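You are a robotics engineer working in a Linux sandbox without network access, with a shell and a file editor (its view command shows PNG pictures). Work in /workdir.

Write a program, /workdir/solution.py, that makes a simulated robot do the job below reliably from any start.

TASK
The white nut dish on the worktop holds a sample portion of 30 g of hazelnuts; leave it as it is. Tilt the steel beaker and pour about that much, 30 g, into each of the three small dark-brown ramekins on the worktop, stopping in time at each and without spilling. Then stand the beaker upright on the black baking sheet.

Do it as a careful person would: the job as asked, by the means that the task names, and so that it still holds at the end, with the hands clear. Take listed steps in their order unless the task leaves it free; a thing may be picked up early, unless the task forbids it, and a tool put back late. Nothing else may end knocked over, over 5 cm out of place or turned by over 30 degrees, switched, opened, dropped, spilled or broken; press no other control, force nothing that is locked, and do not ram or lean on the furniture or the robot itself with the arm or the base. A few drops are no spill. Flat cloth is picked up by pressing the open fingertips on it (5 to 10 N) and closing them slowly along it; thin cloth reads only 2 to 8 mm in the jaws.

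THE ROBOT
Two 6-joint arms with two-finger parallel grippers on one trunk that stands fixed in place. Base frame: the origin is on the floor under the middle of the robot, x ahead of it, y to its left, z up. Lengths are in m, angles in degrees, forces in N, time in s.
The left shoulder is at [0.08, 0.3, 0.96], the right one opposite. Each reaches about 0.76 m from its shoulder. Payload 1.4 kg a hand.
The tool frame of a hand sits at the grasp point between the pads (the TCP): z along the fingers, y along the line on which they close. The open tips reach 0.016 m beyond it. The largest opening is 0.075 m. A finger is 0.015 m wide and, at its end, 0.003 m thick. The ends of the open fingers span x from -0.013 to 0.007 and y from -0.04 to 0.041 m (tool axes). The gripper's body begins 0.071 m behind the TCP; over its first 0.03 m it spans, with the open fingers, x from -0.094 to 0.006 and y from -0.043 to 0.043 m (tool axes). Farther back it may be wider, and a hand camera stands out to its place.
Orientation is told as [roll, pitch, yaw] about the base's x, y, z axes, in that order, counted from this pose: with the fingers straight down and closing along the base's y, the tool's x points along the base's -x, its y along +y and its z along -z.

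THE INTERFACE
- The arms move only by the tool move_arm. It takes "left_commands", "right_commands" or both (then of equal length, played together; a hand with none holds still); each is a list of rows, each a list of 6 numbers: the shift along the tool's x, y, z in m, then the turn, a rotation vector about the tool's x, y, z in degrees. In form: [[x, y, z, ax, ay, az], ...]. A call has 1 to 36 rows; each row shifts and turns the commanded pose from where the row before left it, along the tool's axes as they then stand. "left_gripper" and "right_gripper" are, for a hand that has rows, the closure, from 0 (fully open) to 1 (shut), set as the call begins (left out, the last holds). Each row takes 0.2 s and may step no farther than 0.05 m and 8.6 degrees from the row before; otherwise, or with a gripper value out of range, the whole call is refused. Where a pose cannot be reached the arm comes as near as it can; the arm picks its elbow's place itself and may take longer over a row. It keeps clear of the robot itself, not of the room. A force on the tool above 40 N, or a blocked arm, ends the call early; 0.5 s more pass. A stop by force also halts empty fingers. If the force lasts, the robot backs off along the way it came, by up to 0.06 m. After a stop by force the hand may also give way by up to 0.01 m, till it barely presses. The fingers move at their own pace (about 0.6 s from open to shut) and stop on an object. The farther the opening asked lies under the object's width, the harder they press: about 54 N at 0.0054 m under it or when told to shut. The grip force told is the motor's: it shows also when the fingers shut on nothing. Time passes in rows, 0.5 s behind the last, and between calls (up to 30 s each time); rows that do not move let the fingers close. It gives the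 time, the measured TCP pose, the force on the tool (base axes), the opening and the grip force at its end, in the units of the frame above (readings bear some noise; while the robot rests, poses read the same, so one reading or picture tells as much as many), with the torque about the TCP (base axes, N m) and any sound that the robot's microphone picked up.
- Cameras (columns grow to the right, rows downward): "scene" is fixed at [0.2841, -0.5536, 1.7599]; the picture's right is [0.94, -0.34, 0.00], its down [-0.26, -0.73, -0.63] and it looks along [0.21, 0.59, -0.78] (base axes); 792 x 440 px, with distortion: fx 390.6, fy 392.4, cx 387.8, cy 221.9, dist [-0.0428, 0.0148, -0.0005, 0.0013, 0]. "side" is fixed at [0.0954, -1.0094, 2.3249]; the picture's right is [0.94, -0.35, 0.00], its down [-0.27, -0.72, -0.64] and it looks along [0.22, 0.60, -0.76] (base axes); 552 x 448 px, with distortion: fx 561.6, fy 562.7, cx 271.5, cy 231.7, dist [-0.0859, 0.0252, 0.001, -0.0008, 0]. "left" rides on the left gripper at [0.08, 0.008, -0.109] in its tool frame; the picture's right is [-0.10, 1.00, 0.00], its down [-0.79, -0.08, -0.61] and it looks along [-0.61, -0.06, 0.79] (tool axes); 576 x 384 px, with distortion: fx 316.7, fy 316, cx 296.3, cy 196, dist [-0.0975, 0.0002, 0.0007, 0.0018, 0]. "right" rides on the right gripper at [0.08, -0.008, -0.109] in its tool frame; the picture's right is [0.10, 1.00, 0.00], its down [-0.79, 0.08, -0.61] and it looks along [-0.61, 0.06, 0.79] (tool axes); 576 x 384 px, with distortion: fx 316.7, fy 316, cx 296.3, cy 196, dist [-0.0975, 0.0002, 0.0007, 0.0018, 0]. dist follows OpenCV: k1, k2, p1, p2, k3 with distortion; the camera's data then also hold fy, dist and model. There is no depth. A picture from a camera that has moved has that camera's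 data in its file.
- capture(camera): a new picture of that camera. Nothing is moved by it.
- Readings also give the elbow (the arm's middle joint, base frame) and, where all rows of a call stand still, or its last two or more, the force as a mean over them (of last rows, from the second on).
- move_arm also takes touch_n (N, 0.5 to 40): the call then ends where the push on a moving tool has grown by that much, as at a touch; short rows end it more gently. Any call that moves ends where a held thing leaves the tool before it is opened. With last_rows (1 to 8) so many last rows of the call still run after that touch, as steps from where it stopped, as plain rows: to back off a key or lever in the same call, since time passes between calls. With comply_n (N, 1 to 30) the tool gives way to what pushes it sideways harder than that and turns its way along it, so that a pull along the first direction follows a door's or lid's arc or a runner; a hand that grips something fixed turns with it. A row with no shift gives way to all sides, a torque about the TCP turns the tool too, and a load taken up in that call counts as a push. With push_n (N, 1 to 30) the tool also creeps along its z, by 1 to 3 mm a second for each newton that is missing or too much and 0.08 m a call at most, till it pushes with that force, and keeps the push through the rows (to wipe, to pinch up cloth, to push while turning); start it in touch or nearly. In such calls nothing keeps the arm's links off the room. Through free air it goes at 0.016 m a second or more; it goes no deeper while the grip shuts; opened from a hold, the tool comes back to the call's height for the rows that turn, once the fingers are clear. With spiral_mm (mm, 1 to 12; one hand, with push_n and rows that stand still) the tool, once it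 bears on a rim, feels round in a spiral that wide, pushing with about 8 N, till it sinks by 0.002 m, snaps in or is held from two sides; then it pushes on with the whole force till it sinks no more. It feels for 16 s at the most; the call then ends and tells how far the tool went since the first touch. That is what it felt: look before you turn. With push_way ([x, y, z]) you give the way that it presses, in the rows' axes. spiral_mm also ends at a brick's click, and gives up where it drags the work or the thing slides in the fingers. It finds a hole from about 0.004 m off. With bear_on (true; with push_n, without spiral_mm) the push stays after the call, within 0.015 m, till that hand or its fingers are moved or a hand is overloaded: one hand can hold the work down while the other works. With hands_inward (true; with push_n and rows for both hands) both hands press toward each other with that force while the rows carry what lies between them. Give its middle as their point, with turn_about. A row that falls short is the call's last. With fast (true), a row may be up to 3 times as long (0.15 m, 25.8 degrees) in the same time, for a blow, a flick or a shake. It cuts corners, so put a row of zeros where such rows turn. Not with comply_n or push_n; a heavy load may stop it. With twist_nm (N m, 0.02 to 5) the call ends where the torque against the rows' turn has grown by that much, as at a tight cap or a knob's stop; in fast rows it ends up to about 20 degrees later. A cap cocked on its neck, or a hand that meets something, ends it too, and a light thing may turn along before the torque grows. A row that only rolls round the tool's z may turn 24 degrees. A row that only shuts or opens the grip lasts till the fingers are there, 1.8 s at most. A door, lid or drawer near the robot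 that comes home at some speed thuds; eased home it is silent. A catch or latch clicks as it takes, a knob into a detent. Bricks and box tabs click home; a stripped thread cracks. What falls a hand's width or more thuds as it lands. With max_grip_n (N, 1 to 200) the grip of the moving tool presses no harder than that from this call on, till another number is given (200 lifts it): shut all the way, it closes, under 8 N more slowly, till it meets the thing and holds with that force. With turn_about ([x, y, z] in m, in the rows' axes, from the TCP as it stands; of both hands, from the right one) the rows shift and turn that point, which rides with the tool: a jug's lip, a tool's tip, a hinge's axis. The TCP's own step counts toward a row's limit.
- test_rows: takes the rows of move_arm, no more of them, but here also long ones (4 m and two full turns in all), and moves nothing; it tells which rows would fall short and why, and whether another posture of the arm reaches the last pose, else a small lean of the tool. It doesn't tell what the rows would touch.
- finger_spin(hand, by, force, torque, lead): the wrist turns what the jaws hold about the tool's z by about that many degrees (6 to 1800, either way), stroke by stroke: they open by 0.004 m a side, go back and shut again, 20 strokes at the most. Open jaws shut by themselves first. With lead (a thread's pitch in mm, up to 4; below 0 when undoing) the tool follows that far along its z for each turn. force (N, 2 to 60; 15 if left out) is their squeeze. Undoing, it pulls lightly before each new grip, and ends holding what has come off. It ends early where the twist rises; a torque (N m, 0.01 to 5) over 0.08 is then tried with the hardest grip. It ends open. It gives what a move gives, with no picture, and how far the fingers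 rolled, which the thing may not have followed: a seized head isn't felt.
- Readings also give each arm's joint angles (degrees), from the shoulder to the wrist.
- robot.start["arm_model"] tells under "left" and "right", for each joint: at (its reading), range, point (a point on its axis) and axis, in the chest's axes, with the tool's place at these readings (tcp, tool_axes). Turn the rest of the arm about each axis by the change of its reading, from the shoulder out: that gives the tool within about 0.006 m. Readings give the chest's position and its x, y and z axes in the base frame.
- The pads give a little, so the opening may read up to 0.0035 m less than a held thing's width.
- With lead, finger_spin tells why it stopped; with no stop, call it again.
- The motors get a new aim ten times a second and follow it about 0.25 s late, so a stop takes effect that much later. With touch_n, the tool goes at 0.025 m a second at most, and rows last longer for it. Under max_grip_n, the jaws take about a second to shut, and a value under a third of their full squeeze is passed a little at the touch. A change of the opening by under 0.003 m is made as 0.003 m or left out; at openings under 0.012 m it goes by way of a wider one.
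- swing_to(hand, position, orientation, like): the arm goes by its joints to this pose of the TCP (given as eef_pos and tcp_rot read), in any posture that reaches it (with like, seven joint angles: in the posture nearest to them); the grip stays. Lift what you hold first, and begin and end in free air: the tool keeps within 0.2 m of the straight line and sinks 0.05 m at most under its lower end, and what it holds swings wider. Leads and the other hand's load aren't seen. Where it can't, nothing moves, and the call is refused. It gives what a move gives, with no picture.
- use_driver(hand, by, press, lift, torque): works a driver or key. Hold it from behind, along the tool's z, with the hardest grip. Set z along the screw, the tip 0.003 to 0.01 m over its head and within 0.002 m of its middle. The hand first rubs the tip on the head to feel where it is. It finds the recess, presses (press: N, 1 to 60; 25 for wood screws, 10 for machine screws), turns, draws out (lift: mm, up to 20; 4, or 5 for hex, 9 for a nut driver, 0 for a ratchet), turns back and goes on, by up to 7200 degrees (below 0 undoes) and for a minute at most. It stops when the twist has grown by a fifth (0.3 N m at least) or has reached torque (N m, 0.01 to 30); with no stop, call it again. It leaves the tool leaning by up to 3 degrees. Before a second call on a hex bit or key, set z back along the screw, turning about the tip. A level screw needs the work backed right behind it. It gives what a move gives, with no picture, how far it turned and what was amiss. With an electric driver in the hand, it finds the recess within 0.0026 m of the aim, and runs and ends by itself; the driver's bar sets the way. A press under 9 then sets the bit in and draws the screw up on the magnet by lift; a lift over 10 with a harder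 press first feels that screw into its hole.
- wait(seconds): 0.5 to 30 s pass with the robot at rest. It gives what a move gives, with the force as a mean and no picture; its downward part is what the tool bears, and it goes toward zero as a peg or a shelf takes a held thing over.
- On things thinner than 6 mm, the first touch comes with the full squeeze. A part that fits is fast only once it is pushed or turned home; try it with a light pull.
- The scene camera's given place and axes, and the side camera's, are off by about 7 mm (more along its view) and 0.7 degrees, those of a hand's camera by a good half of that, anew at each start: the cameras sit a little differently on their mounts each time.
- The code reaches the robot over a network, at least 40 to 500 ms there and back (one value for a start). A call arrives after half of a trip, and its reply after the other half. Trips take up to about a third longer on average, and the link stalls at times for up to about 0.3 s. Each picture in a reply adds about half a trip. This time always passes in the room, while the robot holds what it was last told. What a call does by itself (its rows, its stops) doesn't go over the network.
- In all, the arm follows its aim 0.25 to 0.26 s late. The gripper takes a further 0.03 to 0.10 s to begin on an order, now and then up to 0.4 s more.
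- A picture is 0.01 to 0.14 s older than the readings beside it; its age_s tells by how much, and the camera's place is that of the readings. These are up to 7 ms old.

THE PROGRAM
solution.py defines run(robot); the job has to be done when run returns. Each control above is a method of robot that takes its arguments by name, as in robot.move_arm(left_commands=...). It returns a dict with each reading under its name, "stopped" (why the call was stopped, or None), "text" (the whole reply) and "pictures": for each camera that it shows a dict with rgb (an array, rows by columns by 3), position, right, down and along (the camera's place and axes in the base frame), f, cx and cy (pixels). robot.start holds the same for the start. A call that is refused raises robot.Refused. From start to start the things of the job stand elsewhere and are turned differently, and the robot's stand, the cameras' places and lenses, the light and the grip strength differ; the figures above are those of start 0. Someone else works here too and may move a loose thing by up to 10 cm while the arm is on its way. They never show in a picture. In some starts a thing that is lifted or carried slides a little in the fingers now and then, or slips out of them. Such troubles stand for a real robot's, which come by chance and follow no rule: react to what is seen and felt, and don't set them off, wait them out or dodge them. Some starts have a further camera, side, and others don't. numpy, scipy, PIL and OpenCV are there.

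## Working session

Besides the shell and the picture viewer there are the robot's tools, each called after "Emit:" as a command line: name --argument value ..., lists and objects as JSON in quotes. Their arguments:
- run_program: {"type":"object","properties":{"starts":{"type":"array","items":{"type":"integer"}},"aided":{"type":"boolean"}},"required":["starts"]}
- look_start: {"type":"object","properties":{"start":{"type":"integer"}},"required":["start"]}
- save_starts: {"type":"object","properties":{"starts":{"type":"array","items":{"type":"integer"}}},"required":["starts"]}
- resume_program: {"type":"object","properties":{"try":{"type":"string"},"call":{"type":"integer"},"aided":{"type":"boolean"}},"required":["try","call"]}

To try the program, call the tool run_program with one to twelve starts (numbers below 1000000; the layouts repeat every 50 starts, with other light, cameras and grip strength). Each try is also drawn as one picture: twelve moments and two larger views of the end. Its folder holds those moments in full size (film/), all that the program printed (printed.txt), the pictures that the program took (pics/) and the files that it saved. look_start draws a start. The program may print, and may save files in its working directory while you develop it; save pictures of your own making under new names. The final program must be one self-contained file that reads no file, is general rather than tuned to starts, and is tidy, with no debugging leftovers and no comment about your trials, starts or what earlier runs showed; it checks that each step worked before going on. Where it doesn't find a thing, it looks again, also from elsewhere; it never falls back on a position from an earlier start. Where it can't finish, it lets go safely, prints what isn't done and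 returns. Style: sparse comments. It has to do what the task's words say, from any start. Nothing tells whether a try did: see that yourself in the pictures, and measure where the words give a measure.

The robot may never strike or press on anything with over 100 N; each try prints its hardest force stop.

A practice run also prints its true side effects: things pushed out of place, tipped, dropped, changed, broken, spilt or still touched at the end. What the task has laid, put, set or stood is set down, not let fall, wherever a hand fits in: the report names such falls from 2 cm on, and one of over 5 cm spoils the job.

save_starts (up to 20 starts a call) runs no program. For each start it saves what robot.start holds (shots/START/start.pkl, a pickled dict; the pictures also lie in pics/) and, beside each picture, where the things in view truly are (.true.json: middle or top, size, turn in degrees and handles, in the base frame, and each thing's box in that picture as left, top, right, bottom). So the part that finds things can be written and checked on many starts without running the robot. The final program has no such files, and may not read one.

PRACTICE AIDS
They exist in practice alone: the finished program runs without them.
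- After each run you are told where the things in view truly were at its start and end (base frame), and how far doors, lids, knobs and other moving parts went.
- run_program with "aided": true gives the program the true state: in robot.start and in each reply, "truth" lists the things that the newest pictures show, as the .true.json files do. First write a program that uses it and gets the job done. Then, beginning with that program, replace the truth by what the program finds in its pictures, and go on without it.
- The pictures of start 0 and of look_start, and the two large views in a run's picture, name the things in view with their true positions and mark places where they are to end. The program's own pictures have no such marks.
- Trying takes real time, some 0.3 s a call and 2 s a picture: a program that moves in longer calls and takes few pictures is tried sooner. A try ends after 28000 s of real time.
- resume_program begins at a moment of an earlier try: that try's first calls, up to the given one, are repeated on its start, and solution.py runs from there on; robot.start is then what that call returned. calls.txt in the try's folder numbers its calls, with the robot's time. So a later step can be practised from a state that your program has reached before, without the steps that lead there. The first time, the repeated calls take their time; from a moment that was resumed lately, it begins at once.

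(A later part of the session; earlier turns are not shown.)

```bash
cd /workdir && cat src/f_*.py
```

```text
# Skills of one hand. Its places are as its own camera and joint readings have them.

STROKE = 0.022
STANDING_SPREAD = np.array([0.007, 0.007, 0.008, 0.02, 0.03])
HELD_SPREAD = np.array([0.005, 0.002, 0.007, 0.09, 0.035])


def plain_opening(depth):
    """The opening that the jaws read at this depth, unless the beaker sits cocked between them."""
    return 2 * beaker_radius(depth) - 0.0026


class Hand(Arm):
    def __init__(self, robot, hand):
        super().__init__(robot, hand)
        self.grip, self.gripper, self.tips_aside, self.rise, self.misses = None, None, 0.0, 0.0, 0
        self.empty_views = [Picture(robot.start['pictures'][hand])]
        self.parked, self.aside = False, np.array([SIDE[hand], 0, 0, 0, 0, 0])

    def leave(self):
        if self.parked:
            self.parked = False
            self.go(READY)

    def park(self):
        if self.grip:
            self.go(READY + 30 * self.aside)
        elif not self.parked:
            self.go(READY, PARKED + 15 * self.aside, closure=0.0)
            self.parked = True

    def back_off(self):
        """Opens the fingers and takes them away, upward first so that they cannot hook the beaker's rim."""
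        self.follow([self.q] * 3, closure=0.0)
        position, axes, _ = forward(self.hand, self.q)
        self.go(*[inverse(self.hand, position - back * axes[:, 2] + up * UP, axes)
                  for back, up in ((0.01, 0.045), (0.09, 0.09))], stride=0.025)

    def recover(self):
        """Gets free after a stop or a slip, and out of the cameras' way."""
        self.take(self.robot.wait(seconds=0.5))
        if self.grip and not self.holds:
            self.grip, self.load, self.adrift = None, 0.0, True
            self.restart()
        if self.adrift and not self.grip:
            self.back_off()
        if self.adrift:
            self.anchor()
        if self.grip:
            position, axes, _ = forward(self.hand, self.q)
            self.go(inverse(self.hand, position + 0.05 * UP, axes))
        self.park()

    def look_down(self, place, away):
        """A picture of the worktop around a place, without what the fingers and the held beaker cover."""
        self.leave()
        self.go(looking_posture(self.hand, self.grip, place, away))
        picture = self.see_held() if self.grip else self.picture()
        position, axes = self.pose
        height, width = picture.rgb.shape[:2]
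        tips = picture.project(position + np.array([[0.01, -0.05, 0.022], [0.01, 0.05, 0.022]]) @ axes.T)
        shapes = [np.vstack([tips, [(x, y * height) for x in (0, width) for y in (0.85, 1)]])]
        if self.grip:
            left, right = outline(picture.eye, position + axes @ self.grip.mouth, axes @ self.grip.axis)[:2]
            shapes.append(picture.project(np.vstack([left + 0.1 * (left - right), right + 0.1 * (right - left)])))
        mask = np.zeros((height, width), np.uint8)
        for shape in shapes:
            cv2.fillConvexPoly(mask, cv2.convexHull(shape.astype(np.int32)), 1)
        picture.rgb[mask > 0] = np.nan
        return picture

    def see_beaker(self, place):
        self.leave()
        mouth = at_height(place, TOP + BEAKER_HEIGHT + self.rise)
        for shift in ([0, 0, 0], [-0.04, 0, 0.03], [0, -0.05 * SIDE[self.hand], 0.03]):
            aim = mouth + shift
            for _ in range(3):
                self.go(beaker_viewpoint(self.hand, aim), closure=0.0)
                picture = self.picture()
                rim = find_rim(picture, at_height(aim, mouth[2]), BEAKER_MOUTH - 0.002,
                               lambda rim: body_score(picture, rim.place) > 0.25)
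                if rim is None:
                    break
                self.empty_views[1:] = [picture]
                if distance(rim.place, aim) < 0.035:
                    return rim.place
                aim = at_height(rim.place, aim[2])
        raise Trouble('the beaker is not where it was seen')

    def see_standing(self, mouth, between=False):
        """The mouth of the beaker that stands just beyond the open fingers, or between them; or None."""
        picture, (position, axes) = self.picture(), self.pose
        if not between:
            self.gripper = gripper_mask(self.empty_views + [picture])
            self.tips_aside = fingertip_offset(picture, self.gripper, position, axes)
        aside, best, most = self.tips_aside * axes[:, 1], None, 0.63
        for higher in np.array([0, -1, 1]) * (0.015 if between else 0.025):
            seen, _, score = fit_beaker(picture, mouth + aside + higher * UP, UP, STANDING_SPREAD, self.gripper)
            if score > most + 0.05:
                best, most = seen - aside, score
            if most > 0.8:
                break
        return best

    def edge_up(self, mouth, heading, stretch):
        """Brings the fingers round the rim of a far beaker in steps, with a look after each: a long arm strays."""
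        steps_left, most, ahead = 2, MOST_STRETCH, turn(2, heading)[:, 0]
        for _ in range(10):
            back = 0.022 * steps_left
            grip = reaching_grip(self.hand, mouth + (0.004 - back) * ahead, heading, stretch, most)
            self.go(standing_posture(self.hand, grip, mouth, heading, back=back), stride=0.02)
            self.settle(0.002, 2)
            if self.miss()[2] < -0.007 and grip.pitch < 1:  # the camera rests on the worktop
                most, self.trim = grip.stretch - 0.15, np.zeros(6)
            seen = self.see_standing(mouth, between=True)
            if seen is None:
                steps_left = min(steps_left + 1, 3)
                continue
            mouth = seen
            short, aside, low = (grip.upright(mouth, heading)[0] - self.pose[0]) @ turn(2, heading)
            if abs(aside) < 0.003 + 0.001 * steps_left and low > -0.006 - 0.2 * back:
                if not steps_left and short < 0.008:
                    return mouth, grip
                steps_left = max(steps_left - 1, 0)
        self.back_off()
        raise Trouble('the fingers did not get round the beaker')

    def grasp(self, mouth, heading, grip):
        """Closes the fingers on the standing beaker and returns where its mouth is."""
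        def before(back, up=0.0):
            return standing_posture(self.hand, grip, mouth, heading, up, back)

        first = grip = Grip(min(grip.stretch, RIM_STRETCH))
        self.go(before(0.09, 0.085), before(0.08, 0.03))
        self.go(before(STANDOFF), stride=0.015)
        self.settle()
        mouth = self.see_standing(mouth)
        if mouth is None:
            self.back_off()
            raise Trouble('the beaker is not in front of the fingers')
        grip = reaching_grip(self.hand, mouth, heading, first.stretch)
        if grip.stretch > FIRM_STRETCH:
            mouth, grip = self.edge_up(mouth, heading, first.stretch)
        else:
            self.go(before(STANDOFF - 0.01))
            self.settle(0.0015)
            self.go(before(0), stride=0.02)
            self.settle(0.004, 2)
        self.rise = mouth[2] - TOP - BEAKER_HEIGHT
        position, axes = self.pose
        self.follow([self.q] * 4, closure=1.0, max_grip_n=20 if grip.stretch >= RIM_STRETCH else 200)
        if not self.holds:
            self.back_off()
            raise Trouble('the fingers did not close on the beaker')
        grip.mouth, grip.axis = axes.T @ (mouth - position) * [1, 0, 1], unit(axes.T @ UP * [1, 0, 1])
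        self.grip, self.load, grip.opening = grip, 0.27, self.opening
        return mouth

    def lift(self, mouth, heading):
        self.go(standing_posture(self.hand, self.grip, mouth, heading, 0.08), stride=0.015)
        self.weigh()
        self.see_held()

    @property
    def holds(self):
        return 0.052 < self.opening < 0.073

    def holds_well(self, slack=1.0):
        """Whether the beaker has slid and swung in the fingers by less than this share of what a pour allows."""
        grip, deepest = self.grip, DEEP_GRIP + 0.023 * slack
        return (grip.misfits < 2 and 0.02 < grip.depth < deepest and self.opening > plain_opening(deepest) - 0.0005
                and -14 * slack < grip.swing < 20 * slack)

    def see_held(self):
        """A picture, by which the grip is corrected where the beaker has slid in the fingers."""
        if not self.holds:
            raise Trouble('the beaker has slipped out')
        picture, grip = self.picture(), self.grip
        position, axes = self.pose

        def fit(mouth, spread):
            mouth, axis, score = fit_beaker(picture, position + axes @ mouth, axes @ grip.axis, spread, self.gripper)
            return axes.T @ (mouth - position), unit(axes.T @ axis * [1, 0, 1]), score

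        narrowing = max(min(grip.opening, plain_opening(grip.depth)) - self.opening, 0)
        slid = narrowing * BEAKER_HEIGHT / (BEAKER_MOUTH - BEAKER_FOOT) / 2
        grip.mouth, grip.opening = grip.mouth + slid * grip.axis, min(grip.opening, self.opening)
        mouth, axis, score = fit(grip.mouth, HELD_SPREAD * (1.5 if slid > 0.004 else 1))
        if self.opening > plain_opening(0.041) and score < 0.9:
            by_the_rim = fit(0.008 * grip.axis, HELD_SPREAD * [1, 1, 1, 2, 1])
            if by_the_rim[2] > max(score + 0.05, 0.75):
                grip.mouth, grip.axis, _ = mouth, axis, score = by_the_rim
        grip.misfits = 0 if score > 0.6 else grip.misfits + 1
        if score > 0.55:
            grip.mouth, grip.axis = 0.3 * grip.mouth + 0.7 * mouth, unit(0.3 * grip.axis + 0.7 * axis)
        return picture

    def set_down(self, mouth, heading):
        """Lowers the beaker till it is borne, eases off and opens the fingers; returns where its mouth then is."""
        def above(height):
            return standing_posture(self.hand, self.grip, mouth, heading, height)

        self.weigh(0.5)
        for depth in (0.012, 0.027, 0.042, 0.057):
            self.go(above(-depth), stride=0.008)
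            if -self.miss()[2] > 0.009:
                break
        floor = -depth - self.miss()[2]
        self.load = 0.1
        self.go(above(floor - 0.002))
        self.load = 0.0
        self.follow([self.q] * 3, closure=0.0)
        self.grip = None
        return mouth + floor * UP

    def draw(self, mouth, spot, heading):
        """Moves the beaker, held by its rim, to a nearer spot just above the worktop."""
        self.go(standing_posture(self.hand, self.grip, mouth, heading, 0.02), stride=0.012)
        self.weigh()
        self.go(standing_posture(self.hand, self.grip, spot, heading, 0.018), stride=0.015)
        self.set_down(spot, heading)
        self.back_off()

    def put(self, mouth, heading, hover=0.08):
        """Stands the beaker under this place of its mouth, lets go and returns where the mouth is then seen."""
        self.go(standing_posture(self.hand, self.grip, mouth, heading, hover), stride=min(hover, 0.042))
        self.see_held()
        self.go(standing_posture(self.hand, self.grip, mouth, heading, 0.03), stride=0.02)
        mouth = self.set_down(mouth, heading)
        position, axes, _ = forward(self.hand, self.q)
        self.go(inverse(self.hand, position - STANDOFF * axes[:, 2], axes), stride=0.02)
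        mouth = self.see_standing(mouth)
        self.go(inverse(self.hand, position - 0.08 * axes[:, 2] + 0.1 * UP, axes), stride=0.03)
        if mouth is None:
            raise Trouble('the beaker is not seen standing where it was put')
        return mouth

    def see_sheet(self, place):
        """The sheet near a place, or None."""
        for away in (0.38, 0.44):
            middle = at_height(place, TOP + self.rise)
            score, sheet = find_sheet(self.look_down(middle, away), middle, 0.14)
            if score > 0.4:
                if distance(sheet.middle, place) < 0.04 or away > 0.4:
                    return sheet
                place = sheet.middle
        return None

    def see_ramekin(self, place, arrived=False):
        """The rim of the ramekin near a place, seen whole and from the usual side."""
        for shift in ([0, 0, 0], [-0.04, 0, 0.02], [0, -0.05 * SIDE[self.hand], 0.02], [0.04, 0.04 * SIDE[self.hand], 0]):
            aim = place + shift
            for _ in range(3):
                if not arrived:
                    self.go(ramekin_viewpoint(self.hand, self.grip, aim))
                self.weigh(0.4)
                rim = find_rim(self.see_held(), aim, RAMEKIN_RADIUS)
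                if rim is None:
                    arrived = False
                    break
                if np.linalg.norm(rim.place - aim) < 0.014 and rim.quality > 0.7:
                    return rim
                aim, arrived = rim.place, False
        raise Trouble('a ramekin is not where it was seen')

    def shake(self, rim, stance, tilt):
        """Tips the beaker to this tilt, jogs it once along itself, tips it back and returns to look."""
        def at(back, ahead=-0.012):
            return pouring_posture(self.hand, self.grip, rim + 0.0004 * back * UP, stance, tilt - back, ahead)

        rows = self.way(at(14)) + [at(7), at(2), at(0), at(0, STROKE - 0.012), at(0), at(8), at(14), at(14), at(14), at(20)]
        self.follow(rows + self.steps(rows[-1], ramekin_viewpoint(self.hand, self.grip, rim), 0.032), fast=True)

    def tip_back(self):
        """Raises the lip, so that no nut drops off it on the way."""
        self.go(self.q + [0, 0, 0, 0, 0, 20 * SIDE[self.hand]])

    def portion(self, rim):
        """The grams in the ramekin, from more pictures where it is near a portion."""
        guesses = [grams_in(rim)]
        while len(guesses) < 3 and abs(np.mean(guesses) - ENOUGH) < 4 / len(guesses):
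            again = find_rim(self.picture(), rim.place, RAMEKIN_RADIUS)
            if again is None or again.quality < 0.7 or np.linalg.norm(again.place - rim.place) > 0.01:
                break
            guesses.append(grams_in(again))
        return np.mean(guesses)


FIRST_TILT, LAST_TILT = 83.0, 122.0
OVERVIEWS = (('right', 0.52, -0.2), ('left', 0.48, 0.2), ('right', 0.45, -0.36), ('left', 0.64, 0.16), ('right', 0.66, -0.3))


class Job:
    """Keeps the places of the things as the fixed cameras have them; shift leads to the working hand's places."""

    def __init__(self, robot):
        self.robot = robot
        self.left, self.right = self.hands = Hand(robot, 'left'), Hand(robot, 'right')
        self.ramekins = self.beaker = self.sheet = None
        self.shift, self.confirmed = np.zeros(2), False
        self.grams, self.too_far, self.hand_overs, self.on_sheet = np.zeros(3), set(), 0, False
        self.tilt, self.pourer, self.pouring_grip, self.least_overhang = FIRST_TILT, None, None, 0.007

    @property
    def holder(self):
        return next((hand for hand in self.hands if hand.grip), None)

    @property
    def unfilled(self):
        return [k for k in range(3) if self.grams[k] < ENOUGH]

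    @property
    def obstacles(self):
        return self.ramekins + self.shift, Sheet(self.sheet.middle + self.shift, self.sheet.yaw)
< truncated lines 317-642 >
...F`7zH01r`=258osz3>qiUAPl-OJUP<V<`(wA{|6t>*XA1{2nakHJq6Vk{4@*c@6iML_Yw2@
&<o=q5%eh|@%s5Pa1poq4r*Ha0weSo_vs!v5C$3PKm_vzQQ*(t;!#ty15F9!z~K*H5Ci~1K?=#T<{0`11no}h1X2(F?$8-Z7uY8`S61@`2OM0q6~4#XC(XnM
5%43>_(v}h5%dLFWAfRZ2etgx2Fuu@7t9DI>vJqX-u3YYHv#Y7-tguL$mrI-^6}&)1pd@85mV$S@Jck7D5;PUBLnd?62T$M<7yod`R(|0e+2)=2`1r@;Jxtq
5wjU5{b?K_6XEUWHP_EF@(A|)&+Yft@2w*`1p(hc`8?PR^DO+qC-%44B?~HS1H}%-`%62xfeR>51lZmC_WSt3<pv1s;k*bY24EEV=<Wsh^rE;q;OZX_-3JWL
0m2n7^cl!M119s{=Mx4A{QVjP3>E|->;U@n2mTTR)e8dz5fvWg>I?t&3jFmk>K^y?{3;PA;`RUh5d!eq*A)->4g&oG2@Kc-2;CAJ3?29L(-;K&AO0*f1_$>Z
2Lkf@``icc?HBp|4I?c1{sij;{`cfI*)I6)4)rYsAqLk76)F1Q@bcsB0tW3p02AE$4e&z)CB*dl?)V7*5+)-z-UaUc`wQg$`|lA1!~FFN2_!k|_ZAEc`UmVM
>HZr26V4X$@C)1r^fm_O4cPGP01fLk=LjtF8RA6g`403D&?EN~3=7^85)KCQ@a_iv{Sf*j${Fwj>=P#85%AR<8u8K3_W=&^`86I5=mg#T84~&1`uWTlBJ11L
0Sq4k{v8zb7ys$|76Z!o11QxR3Ns5L>ErhA{^$e(+85Uj(I@!g4+F&tD-`tM&G!rR`5glM#tOjm954#IAI!`CD&XMj=jR^`4>>991o{#2DFOEi?ic_m88X%Y
;t&7_3h4awy8!a-03`MM6aVVoClv|q+Svi=4(}`I%@@P+As^@K7ya1yBnSif=;9j&77-TWatHzN==}-q|IdNf@2jVivI)I`u_pZ?RTK#T@*d@=BfZ**2!X{8
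rQ(6NtTTZ|3k>c281vM;AgmYX$f%34#@)~CfiT+-CMfm-090bMUhU0`|Jtu?zvsQX!eRhnQcv}18FxUQd8hfI*T8{IqSUR*uxIin&@B;INFMV2N$Tw3%Db2-
n8z0U%VFjMF8#+6#DDV=TF(Hkw;#JQ(e3o^n=k+X4<QJD{dfo<d<{nD(A={rs09h<uPE#C-764x7y{utR0KTJ-rdLug}n3z-y8e-|M%z4%pvR{_Zc4Z=lT!t
srTH;-0ZgS-sR@*+3(Tt=iLtP8py!=(hvOb*Uk3*AMwTL@ch@;)W!+xE#?LP1pMn33m5A4)AiBx>I<|D{|wje^D7wX-~Q%|@V?l+${gn9+%5>`^5xFf_6PgX
iuU~H>H`Jt`48yr8~yRM(6tu1C-?69-Vp*3{0JHWvkU0|@DSGr7!%vu-U;vi4;t&n?ZU3gj0Nih05IM7`~l(K=KBHo-{cAM{_6Ymt`HRx6bj(=_0%})@8I<>
)d%ze4j%sL{|4{<0Rscr0M6?C0rl(r0{Z{*`t%p?2?6Z>^#J+j=*|8A^YsDs4gvH3_ZIB|AqD;U;_&(F`tJ`D@9+!o7YyqM_3--t+6CkF{{$q={Lk?70Q2<r
3+Ds;`1uCl3<}ik0QwB)`o!Vw|Mv^}2igV(`}_ItA_VX0;OzYY0R0IB_30D_1@G|&_V)1t(*5Y|<?#L42>sgb1NZ~~4e0#~1pWu={{Z3c0{8#`0qex<0Q&{`
1nme92n6!|6af1D>-YK#|NZ_4?C}x)4BPbu{RsX47Z~5J0rt!q3i$00#oNmHz3S%L_!{XIQv%k-`V*u778wra-OK0emGijC;|iBC5dZb*2JPSQ>KPUaujcXn
=NIDw`t#x><rdA!*bl5i9umOY$J)`j_R{66=P}3u@C^Rl^%jN293#=L$k74V%GJuP%MYj&8VM5`<`3SB`t=RSzxB=M<PXad`SH#T*$5L1_z2PtA_v8|?)1<9
6$bMF`3K(Oxb6z?{2SZ${~if}-P;t-_4m~4^zFm>=kgya`z+Ps?Aj^j-u4al)A-@v0{DyuJ`KtG(h3sN4E4MI=L+@z>nick@B0MWSOne`9u+Ue48Gd_{r(N#
2NSdc6(iyJL+u|I$lVF`2iPbZ`rQQ2Umx}f2k`hKD;L4<<ozU_Bh|a*^!*I?-WCZI>;D-NLF$1E4>&D>5y#cq|NSZK#s2{#0OAiGTnEPj%lHY-0nrQ}4ci;s
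B=Zds0K*vo@c-55*!BRd2&C1x2MaL&;M@KS^9B+9=;)XW(hl|F1dYku11&lJ?i=?J`|U5mG3>$)2l&hd_tOkH_A4XX+XU)9?%)dtwIKcI0omvO=^6eE<=q(y
8w3;!1RCN2z3~Po0@%ys0tNx;3g7wf+%EnZ=KS9c$O#Pg1MJ_w{4fm#(eUEi$O-8J2kzQP=?)kV9qP~_?hcp!`W;3cKJf<;A>!{3{_P+F3+U2Q=}V&G2^m!J
{Q=zRDd6k`@d7aF@&^f27B&dk>IM<l<OK5R2k*oq5ECZ?^z`o&9Uuz$5gq;g9`q3#DCGR==kgcv>+$#}1}h=<4jCBOBoXWkDdF4&?*9zzq50`J9UTk;5&jP3
@y+Y!0sY(t^WX^m_SO3A>kQ@(0owo_8}I`358CSd-{uYK^X2OO;3L)!`1=zM2n_=S0m114=m-Yz3I7A{`2p_={{0pY{~Q73_3G^n;^qnm`R?)s{0iX$1=aWU
5$5{`2i5HY*zWG||Lo}W@D=D1`s57n5$);-_QLY~_W1?m-TeFD`3?FF`~VyN3;y-)_ut+U)cExL{^;=n4fgT$|IiHv9MSv#0Sx>R>I3-X1M~0h6!q-+`PUBj
3i1X4_3hpl1PJHw2m%P$3k3BE^!F9{^#1Mh{_FP)2J#{5^X=;m6&?87|Kb@T0uCAM2FDW)+W;y0%;^3F4kq*L4(A0G1{NOB009*C@%tt9^!*P70u1Z>9rEr1
=l&k$_9!F)7Wxas-R;H>7a<wu3GERU7#RxL9K!GV6$A_X@&xPh3k4(x6yFIN77xa)0RsRDL;Lvy2mS`r^a%C(4D{;%?-uOx@(?T)Anf1l0ny;g7XA+v-|zY>
Jf!X50o@=8HVVcH@Ae1F4*m8P=JxIY71ht(@$xJHH2~!F<^C1a@(Jhy@#xI;4*TWz-VP)I(i`j7dG*5THi<b|5K1fUsWsEE&rXjk94rIhbNd_D9HVC}6EjV=
;0@f!%NZa2C?^Wb@wr3e%GqB}4@3#q+%6Z<0d8CCtPlg;W8>rm9n{=JIzdy?!6o5|&{?TP@D=0{VB0*^_N;AM5I9iu-6r4L*BMR87aat)7RXiHs`+7E4=^C&
+9xdB*+oJQl`aqOG2FJs9kEtV94Iy)xckcP&Lsr)7w#IwPT~Fg3!P;n5koIC%NzOG-WE;A5d$8NM%O&s?tv(588q}B(L5g1-!M<6)#)lI-VGWf_U<15GBU|D
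QV**0?dsOZDElhl3jNm;+7sF!L4ENTTotSa^~J{xQsGbf)eZ||!2Kc>AQ++uRqx3F*Ym;y2J}AbzyIk!vCKIcE+f1dL+Z{e^7UE;M(!!z<PRq_yi4^GHyW?;
R`byV0`&+6>HZ?|sSi+1vF#Ei8z#T{R|doT_y|NIZt^G0!q^(!jJq-^I_JC-Far%w`t2f)ci=S8n&cnmnfo*(9SrU+X)6jm=;%3tY1Jay!pwgYf!Y)&4(pIW
OCbvzxB~p11N|ZU>=w=F{vX`};|u|u8P59z0{ip-^$jQu?G@AQ(+}7M?-ky{5&z`?5CtIg4)go^$Tb83-Tw|5=iUas=FAfP0sjU<5c<RWF%TW!1ML(S^$g|C
>-+uZ=oS$T3J3k~^ZNMl`S9@8@Gs2G6YwYl^;Gu<B_H|z>L2I<^yL5x00Iip1pnIk;2+l&=K2-%{PP9`5DyIWA0y_X1lRrJ58&>;K=UUC3F-AG`vwgV2Mq>+
4d4^~BpKJ~J?Rz`5B($y@Hso_{q7^SIlb@x`QIg{^WpX9{nb7_<TFY=<PI9z4fjbC7sNON{}luG`uF4&0t)g4^AO?|{P_p!CF>6r9R~&e2j}+k2EG3R^ztJE
0|^xh0p{)(Boyxc4EFv5<Gu*}`TQK-0OtT5;Qtgd{U;0u`Ry6}_!kBS2o31u_yG#${01Hz3<CZV3f(5@A@B|L4E6X6`UW5f?6dzO8WH9L6%QEp;o$)U0|e&d
4+R4Y0R1L4B=ivY7Yi2_2@3QA1ordi{R$NZ{t)Xt<N*-{5#KQP4gLWD_wV-+2KL_#%=QZr7Xj-21{eeI*7yDh1^eF5_6_p-vI+bj_{0Pb-Z1h3-3ade3+B}F
2n-zw%lrk-5!3_w2gCf+_~?NW2>I0rB>5@Jr~anvCLZ$(1vVQH48xZW1pDs@AqN})D+T4Q3?k$Of#3(K!z3H;|CB1y34y=b?-CY5z~t`$3di{E8M!Bc5%aLh
q!Q;YmDm#o$R^_O1>yHH{lE|-{|?>}rVR}f4*P+$;vdR^`~14@_zV{R(a+ZI7wgRMz0@bn;201Q48#rJ%LNkmfeT52^yMrW79IG#(kTt}0Tc{a0nz;o0^&Lh
<@*629Ol6P%h=ug3G)5d{^<+}{rwC9_Ws=r&Q9zO?y%+Y`}yX#6j%rU^YsVl?gZ~D5*+kI^N$4h^a=Z}95Vw1^BEBH`u+U$0v8A+3f<rTEYH^1B-rE*?f@18
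@h0H|F$v299rDig9rO6j_{bOk1Oqtk_Y2x7Cld=E_wCpI5cv!|?&}%y0`?s4`3ctO9V8Ot6#LTMBi`K2Bm&|F*98UF*(1vpFaYi-93Qpb5A4|a?;-;R>iq~0
5euI1Ee0G09Qmr~>euxLx!42m-|q~^5DU@s1`s3F^!fV#0~Q+K2LAQ|4Ez-I3mxtj0t@#Q#_Y%U0v^!40oL>a2IA55`3>p{{NnHi<@>$;{s!aZ%q;i<2n`MQ
0{+(7`X}To;`R6i0}D0J`qu{w3H1075(>)w%<2*8=i%7;5ET&6BiIxJ5#NFQqUz)U&7cDA`S#)c`t#Ym*;EA-{_Fz<@&W0O&I#2_(f}0|{UH<!-SY?r1OfXA
4GSIe@8}5;)%^_&{sQgo-Tn>_@(2_F-vJN^2E^R+4&&YO7u5x;+D#)A2N2~D^&0>2H|fuRC;;LF@%#1m%<B961M~I^`~w8`=Mmru3Ges*0|E^F2^9|o0tf6H
75)wD%mxG+A@nE&`~3RU4=euz2<QX)Ckhqf{puzY*Z%$e*xu^$mh|fO1K8#A`Q+r=#uf(`!29<E2-^bS@%r}r1{2>J`SR%c-1XQC3J3B40t6HQ4k`cz0`U12
4g~@O_vRB5_V)Ao@b(A!+5zwV>h$#71?l$x>Luy>tnm8=1?UFw2LJgC`x58-`TzI@2I%ez>>B|9`qCEQD<JF#1N8VF{RH&~7vTEi%?9`d@8Sag9P`=?2m%!K
CISNv-2?HS2><E%6Ef`P^XcLQ0S(U>0s!d;#QX-i3)SEN@&m>T_tV1y3ibH^`vU2aC>KG?fd%&fstrQM+7q%37T+@fD%lerEC_<i`Q^a(^fFWH686Nk4-&Ts
n*)j)wuP|;57_$w@&u}e(fY;z{L|kHwea(S9Mh}ln+W*k{~^@D`|;!k@8#y=7V_5Ul>o-pi~a2Z81MG`v;67(q98Zm&h5w_?%?n60nyj|0ix}h>FWRj^A73&
>iymg9v{&U76&T+3GM;?`{V)p{s93A*!156`~Ca`2n8ns4GRh3<NEph{srUj^8xPL3J3c4)%Xhl2>by04h9PO{R8*z0P*?<!}t>DFVYYNJo5YwOxX?g@e}a*
+Z7x4w&WDv@Cgp~7xnZBf$tF|^Y8xlGx{9W{YV|x<?Qza0TBZ62?PK6_45$%59$E?^AZcw1Jnl-{rd<A;?eo~2OtUW^7rik?F#n+`|AJv84n)X1K#@n5$)*_
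`Tr35*821P`sm{L104SB1Oe#-3fT1W{tM~=))e~t!TTWc4%jj`8o&z=7X0G^{rDFV$_oSA<O&Y=2@+2u4dLw;`t9Hi`3?Z~82#%w@y-kr_7()?{6Far?F|C>
3iby7>;mNO&i^X?D8#}LAgh)B3e@c<{oo<|Bn<}`^8*O%9mopt1+$tK?gCyABm*S_AqAO7;REaG^(z1k0Ti_d?*>u-_5$l5lMBK5+#4V8EYt2TC9AUn1@yg?
3;Yz>DFWIJo*C%<9udqB;>6Ph^Z?urCi?*pI``c<rvK6g4%O@I<m=@7{0{~13<>lu1s2rm!2t6I^&S_g+}`a12H^bBHTeM!;L5*8mGZv^3K0dc`3uwt2N3T0
Bm3SY>=uq29PGaP7XGc$>`vVY0u~P+<@MJ1>>alv#v|_Z)D2AL5#I0j{MY--4dT=G^#S!gk{8<w-|zYO7QNNY0Q%9xf%V<elMLM_z6|sN{kM}3{Zjk|{`dkb
vH;l!s`to5;Qa2z0s!^<;4ByK>I?cF{U!k?_Y@q!<NE~!?$XgIwGq_l%i++p@(LL810?2=>Mi;H62BYh?;kPq{rLn669@tmQYXSn4*)0o2KL<u9OUc)`1t+y
^!W-AF8~Ve3GpHN1>+hN1m*Gu_5um*1qAj4?f(WW;^6WD`~n6A(+TGQ0tf~W1q1>HEf518+6Wc`=jP=X68XCK2g?8Y59A#S93=Sy_z3R$2PPl@EYjir1o;aD
3<(4Y+MLTP{RjB%@h$QG>J;w)`W*iC@&@?()%EBa0tWo?0|nv&0odRB`Pu&R0_hLl@fZ5&_7d;+3J=@-{>$w9{{{T^0`S-W%k~9065#9n`xo*d+V}MM{uc-V
@BH!!tsoC0^8x7k0R9!!4D<;F1_<{P3;x#e=Ly^UHSPHZ{R9E$2OtUm0R{{Z{toZ(5cm5FFVqeI{0$KA?<Wla{P+d+1ppD*0`M8^y6WirE6W$p3*7Yn7X%0s
{vG(q?-A=09Rk+(`Skym0Sg8X{tXuw4f@moAJFXy7V`4^0POwK@EZ~R{OT3(01*A$1PB@gx$^%D3-tS?2hR}y0v_t(0{h_Y3kCW~{PO$&2ifYe6$};s0S?(7
>Hh8l{tf>!3F`L*2)g0a`sfJ$_R`<#{sIU66bSzS1Nh+t4(AiM;k*a_3=;Pg=nJUuAOHE-|NHU%0_*_c^A-dG00sXR&j`_^Eb<H8E(H(;_w364+$;tE{MYFQ
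>=FLj9{nP{1lP9w9UR}?Gq>~s_Ad|_#TuCX;RX})4hP`%0`%GR!TA3i^Z^qH+6K?z9y=i59}@fV{OH&Y>JSPA`py~Y>Hq}N_Z%Mc4-M)O2KN2N=+gTJ_!0gF
=?bUpApRU0EdulS0O-!=6V3Sn5BZ1(@ebM4`xy8WCh!IP_5jxQE$jmN1I*0m{R#xn!wd)dy!YDy8Vl|x0u1Z}@&gA2@$~;F9um9&wEo)t3>fn2HVO*>@F4{P
_8{0TA_VvF^8xAx2K@2L(+)WR`Y$8_&<Mcz5(yUMy8`_Q7VZFL_5KkD^Fs&)*8vam9_q*z;Rfpc4-wxE;w~ck{|OBJ^9lM1HZ35k7XkAA^9Zmv;2kUS0}>nk
{vYKUDl012@crcv^VSeM;r#Cb@aQcF0Qm40KI{7eCJyiO*%bo~!5Q)J{?<Pc*#Z&a5dsPAK{WsL?gFdo{rwd0{Sx#M?FQ`!k@_|q^6}IT`12;4&d4DF{00va
@(S$;ydLi6DBRT*0|pM~)D0*C5&iEC@FMNg{{tHY9_jQJ2;w3W^B5=u1Lfuc4-n{^3jr(m^U#|0`q@U3_%Z4O7Xcg;6%M8W9~;FeHt3@H0r*PS0XGE`_YNm1
&J(ii2JkEe7x~=+`R)w_&s7%+0_YF=!wLei!U;#!*Y<(?Ci33L<r5V9{vHzd4*`KO{w3`&2kpP=5%bX4^CA=i?iecv>jTsYS^^dqE$iO$?zR2*5Dhc_^7sV7
<^L=QFaS5d@$nb<1<v>Z^upZ-02JjF;t1>g|M3R#{sRs9|K`}*<LK)J`u_hL=LY5&B?2BT8v+Ib@$J;b0nr!x`|2L{@BZ}?C+aEQ=nnq?=mh@X#MS{25h?ff
4d?FK2Kwxz3itN(05ACi?lATg`Ungt`vlM80o~%*C;R#N`3>UC>+l~7{|fuz>JsbeDEk`3^bGkB?FJMR*RJ9N5Evom1@!g?8u0D-^#K9*<^}!z`w!d;4)+l&
?ET;I)ZX_MItuvp>iO5;2m<*F0O%PW?D@yY;sgNO3<(YQ`Wn+9>ckQI0|@--;QRRt1N9vn5cdr72>tXJA^8^j`3L^@^#2$P^#}|I;r<%=0rmp(Aod>q`}*<-
^7H%q`P?Gu{`?jA9sL3d{p1P)`y&nY=@1Xg_YVI3>iZD(1p@5(*aQ>^`~MI1_X{Nc8W8&J?)3=!`~wK*90n5n0U7e{5%nJ}6!ixc-P-I0`1}a4>IAO)0`L&<
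0`>a_;s@>%`u7C|{tF1g{rRE!0q7e20QvR&;@<4w>iq)@{v-Oo{tvkV0^<Gn`U(5|xC7?~3<w4I3g!MZ{KE433=R4K{O}Di9S`yEx)t~S64)&PCCl;w^$GSQ
_3iN=4F%oNr4RKB4<Q5Q>ILus{R#*)3-10MC==G<^Y{|{_wfHP;m+j!0onNM6x<i+{uCeP_5cU{1H|?X|JL~R0|OK0Dc2GZ3m@~_#S8EM0|g`<5C-q}{~H1i
3jp&m6#&w}J0}<A5bxp<8`1Xq^XuWN4fr?r{16oF04oLc5fc6z|Hc6O@cYTEBf$IqAoK$I>IUfb{p|Vt2=4m(?<fTh4CLV!8S(Dt(jWut8vGF5>kBXe2nzBc
>GJ;5%<=U2K=KOf1u^>f=sOz${}>M8@C4`$Am$6^E%zks3+(>i<Q78x_#6)G{SPP%5Z@ji>*(JK5!TnzBM{d42pj(h0`9&X=K|B#FY@8~0VCFlBOVzI_x>>Y
<`(Ac*52e42?qZM6Z-tT`~))o75^IB<sSIE#2PjG)!+~l`vu^E@dfJ%@G-;k1MJ1;`{mH_0n+UX>edB~2Q26T2H7@J1ODC%5gzR6LG1Ss^yme-H7oJ&|A-O)
4f@O(5)vG_BiSnm6!iZb1=Q;a_wn8t3@97gsscO|D+v_<_VWZGy#Vp|0Q3;=79I)hmoX#<J@Fm$=NS7F5;*$q?C8+*8Ts`)uL?@3GlBdC2f`y3#sBOB6xz)n
|1AW+t^NwPRs$CE?+Qg4rU&F0@$~8BFBL1L(M=TgLEInq;5irI9yH$e0MWV_00$T=?f(kk0q5{50lzS(`q$zFAOY|PANKOw-w_HW7qagA*gX*0CF-yQCiB(q
1|aFO#U}Y2)Vvq|;};A22pYf)1n~(10Q?H<&Ik(o^a&IL?Cj|W&HD`e0}l_y{rnXO@Z%iq^BM^Y4e>A?0R#N=5fbd_1jg<A+Y$8@x)k{d_Zb%#1~J9|2pirS
_UP#^Bo*W88_^v35XcfJ)6pFQ{Qvvi{_PpmtLQPU;r<f>`tDOKm>V1s_ZIHE6UH6=%s?3Oy6h17^${Z!2wB($`7y-+0^s}<E%Uv`@Dv#M=;i`45AXE>{mdiv
9PJ6>&guB<2mTHD;xr%l2;$-Y`vlCf1Mvm+f$!%3=J*@`>iP!uB?p)e01)Z!>(mk7=kwLXIsrTS)rS5RA%U>}?*ZWV_T?lo2GSq3D*Q$W1*Ly77PPhg`79X@
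8TByr*75S=80<F){C_yfo>{W{^*rA!5ak3I{pIM$8s0YV3AUsvDaOM03Ao<c66<5@rqcu0=qCyF8VVWK0Myt70qq+49qbn>ypX>66v^8N=1o2G#WMvI09G>u
^YzQ~)9}pfQ1L(j{=fwuL#M;>2JQcsB(XH|4DQd!%p4W_A6W_F5!WR40~A=Z4!GYt8o>4$-x16K{4?Ru5*{T9`+qj*`Ru{=^Xc#T!t4V46}9I?4B`6(`v%qV
2@M?L_VLIV@aqo+6x|p7Ap_741P}HZ69W$e%=zW@6zcK;1py)a`4rp-0u2BT2M_`aA`1@os|6DXiRupVsO$6q1H0n%0L>8T*BA*^w)F!D64ePBHQwso5dPo*
;RF2o$F<1)3-kc>6CEkv>;vWw0`~$E=?DY+6ZX&P|MCU)@B{r1=okI=_TLBM2I~1E+Y0&Wll>VB69>r%8xs8W=^p>;^a1e>@9Dl6)d>9p4)*5g0sHI(1l$`0
?f(c53;NFcDG@IJ_wWBP?BnkB^ZWq%=LQn^3k&=F6$2Ur^ZxJ&2o3uB_xc3<^acU@9_j|+L;M2;|N8h7`w0a82lV9T`}7X}<LDd*5()_e`SBAd7t{p({0{y8
1^NR02>k)%7!&mf{R9yz)))2x_x$nW3;`MC2@E&zKKl><1_|}}5gQWt`{m*81?>_F<N6#54-EtV|MT($CBWkS0r~{|2m1a21r6*E{0#Z?{}A;F1@Y<v|Kj@V
01NZ(>hux>5&a7L0SDv!{1EN@{Obk-_W%a@i1``)-1!p|4ITeF48QdC2l@={1PTl8()tJY6xjX<{|?>0@#_Qx{p>378vpbd`1a)cJLB;F0O{|(>k9z%{}%b|
`TGmkK>;Pw#TXz21R47H_wM!d1N9LHDDeFW(GuDS-R9mC3?~NA9`gU*2Jq$*vjxHK@`2L$2=m|y|KQ^Q%lP993H&1<(G};sFeMbz=mqrn^bjo#(**eU<_iAc
6ciBzDI4h+=LYBvAmuw5t@Zo<%^T_E=<oC77x>#rJ{jQ#`2qbM?gIb{`1|qS_6hU-N+90xRvR_~2HpKjS@|9T=K&W43m!BU6cttA4F>Y*?f&!x1qAT|`2_;}
0tox_=nC!}_yP6@;s6Kv4f^=w0_y4t^8Wt_5eO0K0|e?12lnp)1_JZ|_y7YA4Da#^@d5n>2MGuQ^7H=>1pEHxANc_d{{Qj_0|^WA4f_of?*sh)0siv?{Q(OM
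2>%!K81eh}^aAn&4hIMX1OWsL>h%8z{{aXK9sdaP-T%HU0r~O?1O(v!suukf{1?&L`x_Pd|Ml_+@bv}@0`1@9MGX(;@cj`D{v7-O`2GIn1n=eg{`cAcs^b&s
|MSl)+Z)*w0s;#E?DG2e;r16C^2yu#2l)Zs4k8ux8Se!SILqn?^#=hB<Ki3r4EgO47Zd^-{SO8S^UDwk^7s-M)(!p>3hoL56bS$A9`_RP1;6kJ3IhEJ>>45R
7Y7OZ@!Q-B{rndL=<ovb1?CUkSNHo8?Em`-F9izmD9sNS?H1Ax2^8}S+${|!1n2T32?OgL5bXyF(GMgL3;OW>FaHY!69we}6a@a{AnM`y^7IM<_Wu$9-3$UI
@&6Sy{|Pe(@!$yq=k)X^`wjXN=NK;N0_gSv_1)|I9RVOT=-lW0>J9P+@dyRe_x%&MuJ9Dlv)A$l6#wkXAll6C6`uH3&?sFj?VAkxBPA}N?Me^X1<bJO!-2-s
-~Y+Sf4lyf#Pkcqyc+9)oguZN+N##W*ZKz*kMH`^=oDpv`Z2{4+sYgZxV`8A+6BF;5$Xrk&*$;st_t!WssQe_%oHl}^A834?%Vpy_WL{D?*AF)_4oSp%+2ZT
=nD1c)&m^(4)_E7@zLc7;1coh0R9#N{Q2+x5BKx+#`&}Y{T>zd7w@t9$@k#x+aB}t)g>A5<`mlh)dTnd=k)d5<2fNZ;TabkDF+_u=>+N;>AV2=^9uO`$_Mux
@fGm)48Hyb3H|N~!_xd4)ez;=?bZDY_w(it56}P%4b$Qt{L$|a_5<b!<`4(_6X)^)2NU=D_XQ3K^WPi=*#!*M3-$j0`tR}e|M=$R{Q>6z+0g$N0ovjO`|}6<
3k(P977PQ~^$7z7?(NY7+y(~P0m|{~0s;p4#`gI50S5l`?Enb?`rPLN`{@G(^akqRC=CkU<p2l)5Cif2_67ju66)ah=JF2o!2<>4|M(d%0ub#94D<*45EU2|
9{v$F+TQdQ1PBrk*8&9c1nA%!DGCP*>-rfD%HIM3`{wHi|A7P{3+M&_6&MT!Bk}A0?;}g&+sFF|-@WPZ-5b;W00SHQ^ZNAa#?Q_g`Ud~X0_G141m6k=@b>xp
2Jzhd>=hvm0rdk667KH_^9Au4xE25c_y70*1P=2O2>SEw9{TeE2LJ&900s>H_5S<=`riQl{`Lm|{`>+C9sdIW1`-GL{P+0*4&Vg|0sZ~=0~7ud{Rj8{{uu}Q
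1osC7$@lLC^8^S72LuQO4fP5U?F$GF1px&N`3Us|1Na>U{pt1?_y_6*1Pcua5cCiV2?_T74*d5E1qB8K4D<*i;0yT(1OOBN4Gawo{|^BK_d)ab6%Ysl_X`IW
<pc@~>j@bS2lFKa(IEEz3jhlU92*J%74#DQ6Cd*V4)_EV{N~FD2^s|i{2>t;=otzW_6`lx`Tg<l0nYsc&*&c_6e{o<2panZHv1X`_x%hR0{Hs@_X-97{RjCk
2>ciN2ITV!{s0vA2L%fn;Q0Fq;N}Jj0s;X01_}uV^9BXw`~?yH?CSFY0_Xeu?*9qe;QJ5x0Q2_%^7HfJ?hg9+_T>5R{s{2@<n8Xt>;>%M1OFuY>D&JQ^vUSU
1Na%d0~iwR{Pg+&<JRNU;tIq5=KuBa_5a}U&F%RB%?qyP4mm0H{rUU)DD~~^-2MsV{SE}?2=w3j`wr^a{QmUt*z@`H1N!;(;s5^F;0F&6A@dg82lpuFFzM_a
{RkKVUnL0m`2-*ACg<=IA_X5d2o?wU00ad9C@lUP6$CO8D-sv<2@@mqCoKFVEfW><E*lOP3oZ}{C`TX<KLQ2}!2;U{7%u+*FJLSN1OFx@IVBzV3KkjvC@%XE
D-#wE0}c)q8Vn}|P!}fLDg!6u{PPMD9uyq`?<yV^#x3OpvH=k6AoTPOgscMB2qOKL-l7#L{{>tI&*<91#}2yV#{%*^AMM=yrP2HVHwelG!Lcy)1=JJsyx`E@
fq$^4|5iYMfq#F0GLV7U>mM8sdFuHi2PxL~viIR2tp9&89@G))+y1=(+Whd>;t1&s02A=s$@bXlx&q@pj4Jc^v)S7I>Id5c>fG}Y;`<!J_?Ns99RC6W!}kfz
9Qh52SMusz)(JZ@;MV&A2C>)jD-<>|BoiDK)#={03KZJX2x$-i0nQf^^R1YLFk7?J;nVe&`O4JwxBbw@trXMBP8U|_5*y0=fs~Y?@d8iz+Y|Ni?dj<H)%*w)
1r`JBU=9w`?-KR>;se6lnhfPX^$QOc_2>Kx()iuO8u9?}+v4c}F5B+&0w^;l*8KzMz0WGm3Gw#v#q#3aqecbf8VBh!1P}fF;=c#%3epeZMAOeU`q&T`^&l`g
T;KWMI43C4{QWf)2pa`32o4-8>GI1W@GTJ@(K;M43DFANN$@8q7S$RD3j6*K783062^<>#1@{~O6Y=mG2P^?24FvG`1qUPw-Nf${72q=?4DlZd1oI616Ce2y
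>;~dF{TK(^8~x<-;qBxjD)J~nP5k5o`4#{8-B9)pzYXdV_uMHQ`uPe9DCP4P7|9wF;w4!e7xw=WGPE2HBLvj><M{&(^AP*^B@Pf3<_7)@C=KTe2m{{;Dd7MN
x%~$i`W+Px82a=AAmt4K9R2?C_2~lx4FT!~8TSk0-7_Ef11tIf?f4J-?AzoJ;qW;|Alwut@<q%0Ov>X3Ip|huG7;1QAO{Nx7f3tyArm6~P#_u!^5!7w>JJbR
-1#%i7``9}1QqKC_~*y-AG{>UC<GBAAsYn`EXO0!LE#AjAhP`%`x_Vt%qSr<L<q*N!UO;Q2=)&V2=@W>4-)mu2L0~{3<(<%_4ohQ2lp7tCM*yX8W9cu?g#_;
6vqF>Dm5(n5%?Pq1qT-G@A40@Jq0ca_t*Xq;RpL47YhmVB_y#L74rKO?IR1>Dbynp8YE0E`lSaq_Y(*2%m@S9{{|}i@!b6L{{jCE6ZQPs*Z&#=2m<p32MP)x
0tNs86&Drw2J-{?9~J!o3lR<X-P`s9`wR>0;tvMq_w~^i-Twgf0ul)H9RvN>>GecM6BNoD>j>umR23rw1l<8ABLl+$-3s#r*dG<+;0+Pk=m+@m;Pn&%A?EMl
z3&I)?FN+rAM3mcDg5^F9<B@E9Oc+a`5GxA0x9+R;RfT=&eIm`0_X+u2=@5D;STQfu*vT9EBOlt5Cil98V2j+;F8k~=?gFZ1^xu-H|Fmf<?`zU{uJ{54LAn-
1ojpS4+7%|^auh40w5C&733E5GaUZ?1osyCBn$uZCfWNb6Dafr{0Zs+4=M{x0RjLM_t^R*2>AC1^CAo<0`?sY><I${7yA_g4Eg>D7~udC4g~HH2K@;J?g|wD
7WfYn5+MW!0Q?y9`WP4%4E7QY-whJ<`tbMo^a}PD|M}tv3M2~y3-{^z0|No>{0`j(_wxMh{qYg`>h${(+z<@j2Jz$U2L9>v{`&FW58(s+;m6`D2?E>-&KVQV
5BLTg*zy(a@BQfk2oC=T`VI8u-`e%=1^@Hs=KcQv`sn`__Tl^u|M2Y**Wm`+4f6>I^Ys=8|KZjL>&yZ5_Y2c41Lg$&_xTD64B-dr_5l(D8wd;H{`UL%_5Sk`
(Fqv>{2UAZ2L<f-2LAH??DX>;1|K2~5d8=P?fn7@1^@L27ZT+71rG254IUB*<OdS-`Vu1u{tF5T=@bDA^z0k^{u>Je{P^em^8NM=3=G@v1Je!v{Q>#>?cEFb
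_Z0`|0OI!?0tW#P@zV7X0tgoM(fi>T3;pZ{`q&Eb@A~`eCKDC`3;qoJ`1JY-?DP`)9QWn~{s0OFA?pe5`2qg!0Qvm$`xNu`9R&9F^9=AC_y-aJ_x|<#`|SMt
_5Rcu*9QYO>Kq**-2N!{1^@v2!UFK~4EO}~4EXy6%?3yn1rPTO1_<)>{|EC1=jsI%8SeTA5C!}A4;B0f^6VA|8T<$E5%C8E`Vj;369D1b-QfES0R9C7;|K%j
4iEM12mJE*`~&~}0Rsf<5C9V865;6&?+FS6925)n_yO=0{22EI00aL1?*Re_2nX~8)*bT`=nei6`1=v^8SnQ3?)Ux-2om%NCJ7hu4F&WW8UF<F_y+v``vL(B
3=#eh{}2TU2mbN`8TkAP1org&?D5|Z1P}ZM91H{I2@B)l!W|3W2lw>^<M!tP2?`YY<^A#s2>uoaD+BTc6!jSV4+akk5B=`_6$JzF^cmtO(i#Ke`ugPa*Y)KA
_yp+)_W1Gz0rC6!Bl!Oi0T&|l|N0E=2nquFH2nPN1MU^+Q4jR~3kdo7@CF6-0P^$i9v$lY5Ci@I9uD~u5C9<v2MiSh2>%!U83q9X5uX|pwyA+W{{ZnD`Q{(<
AtL(j0v{q$;Y8to;c{~BFa
"""
```

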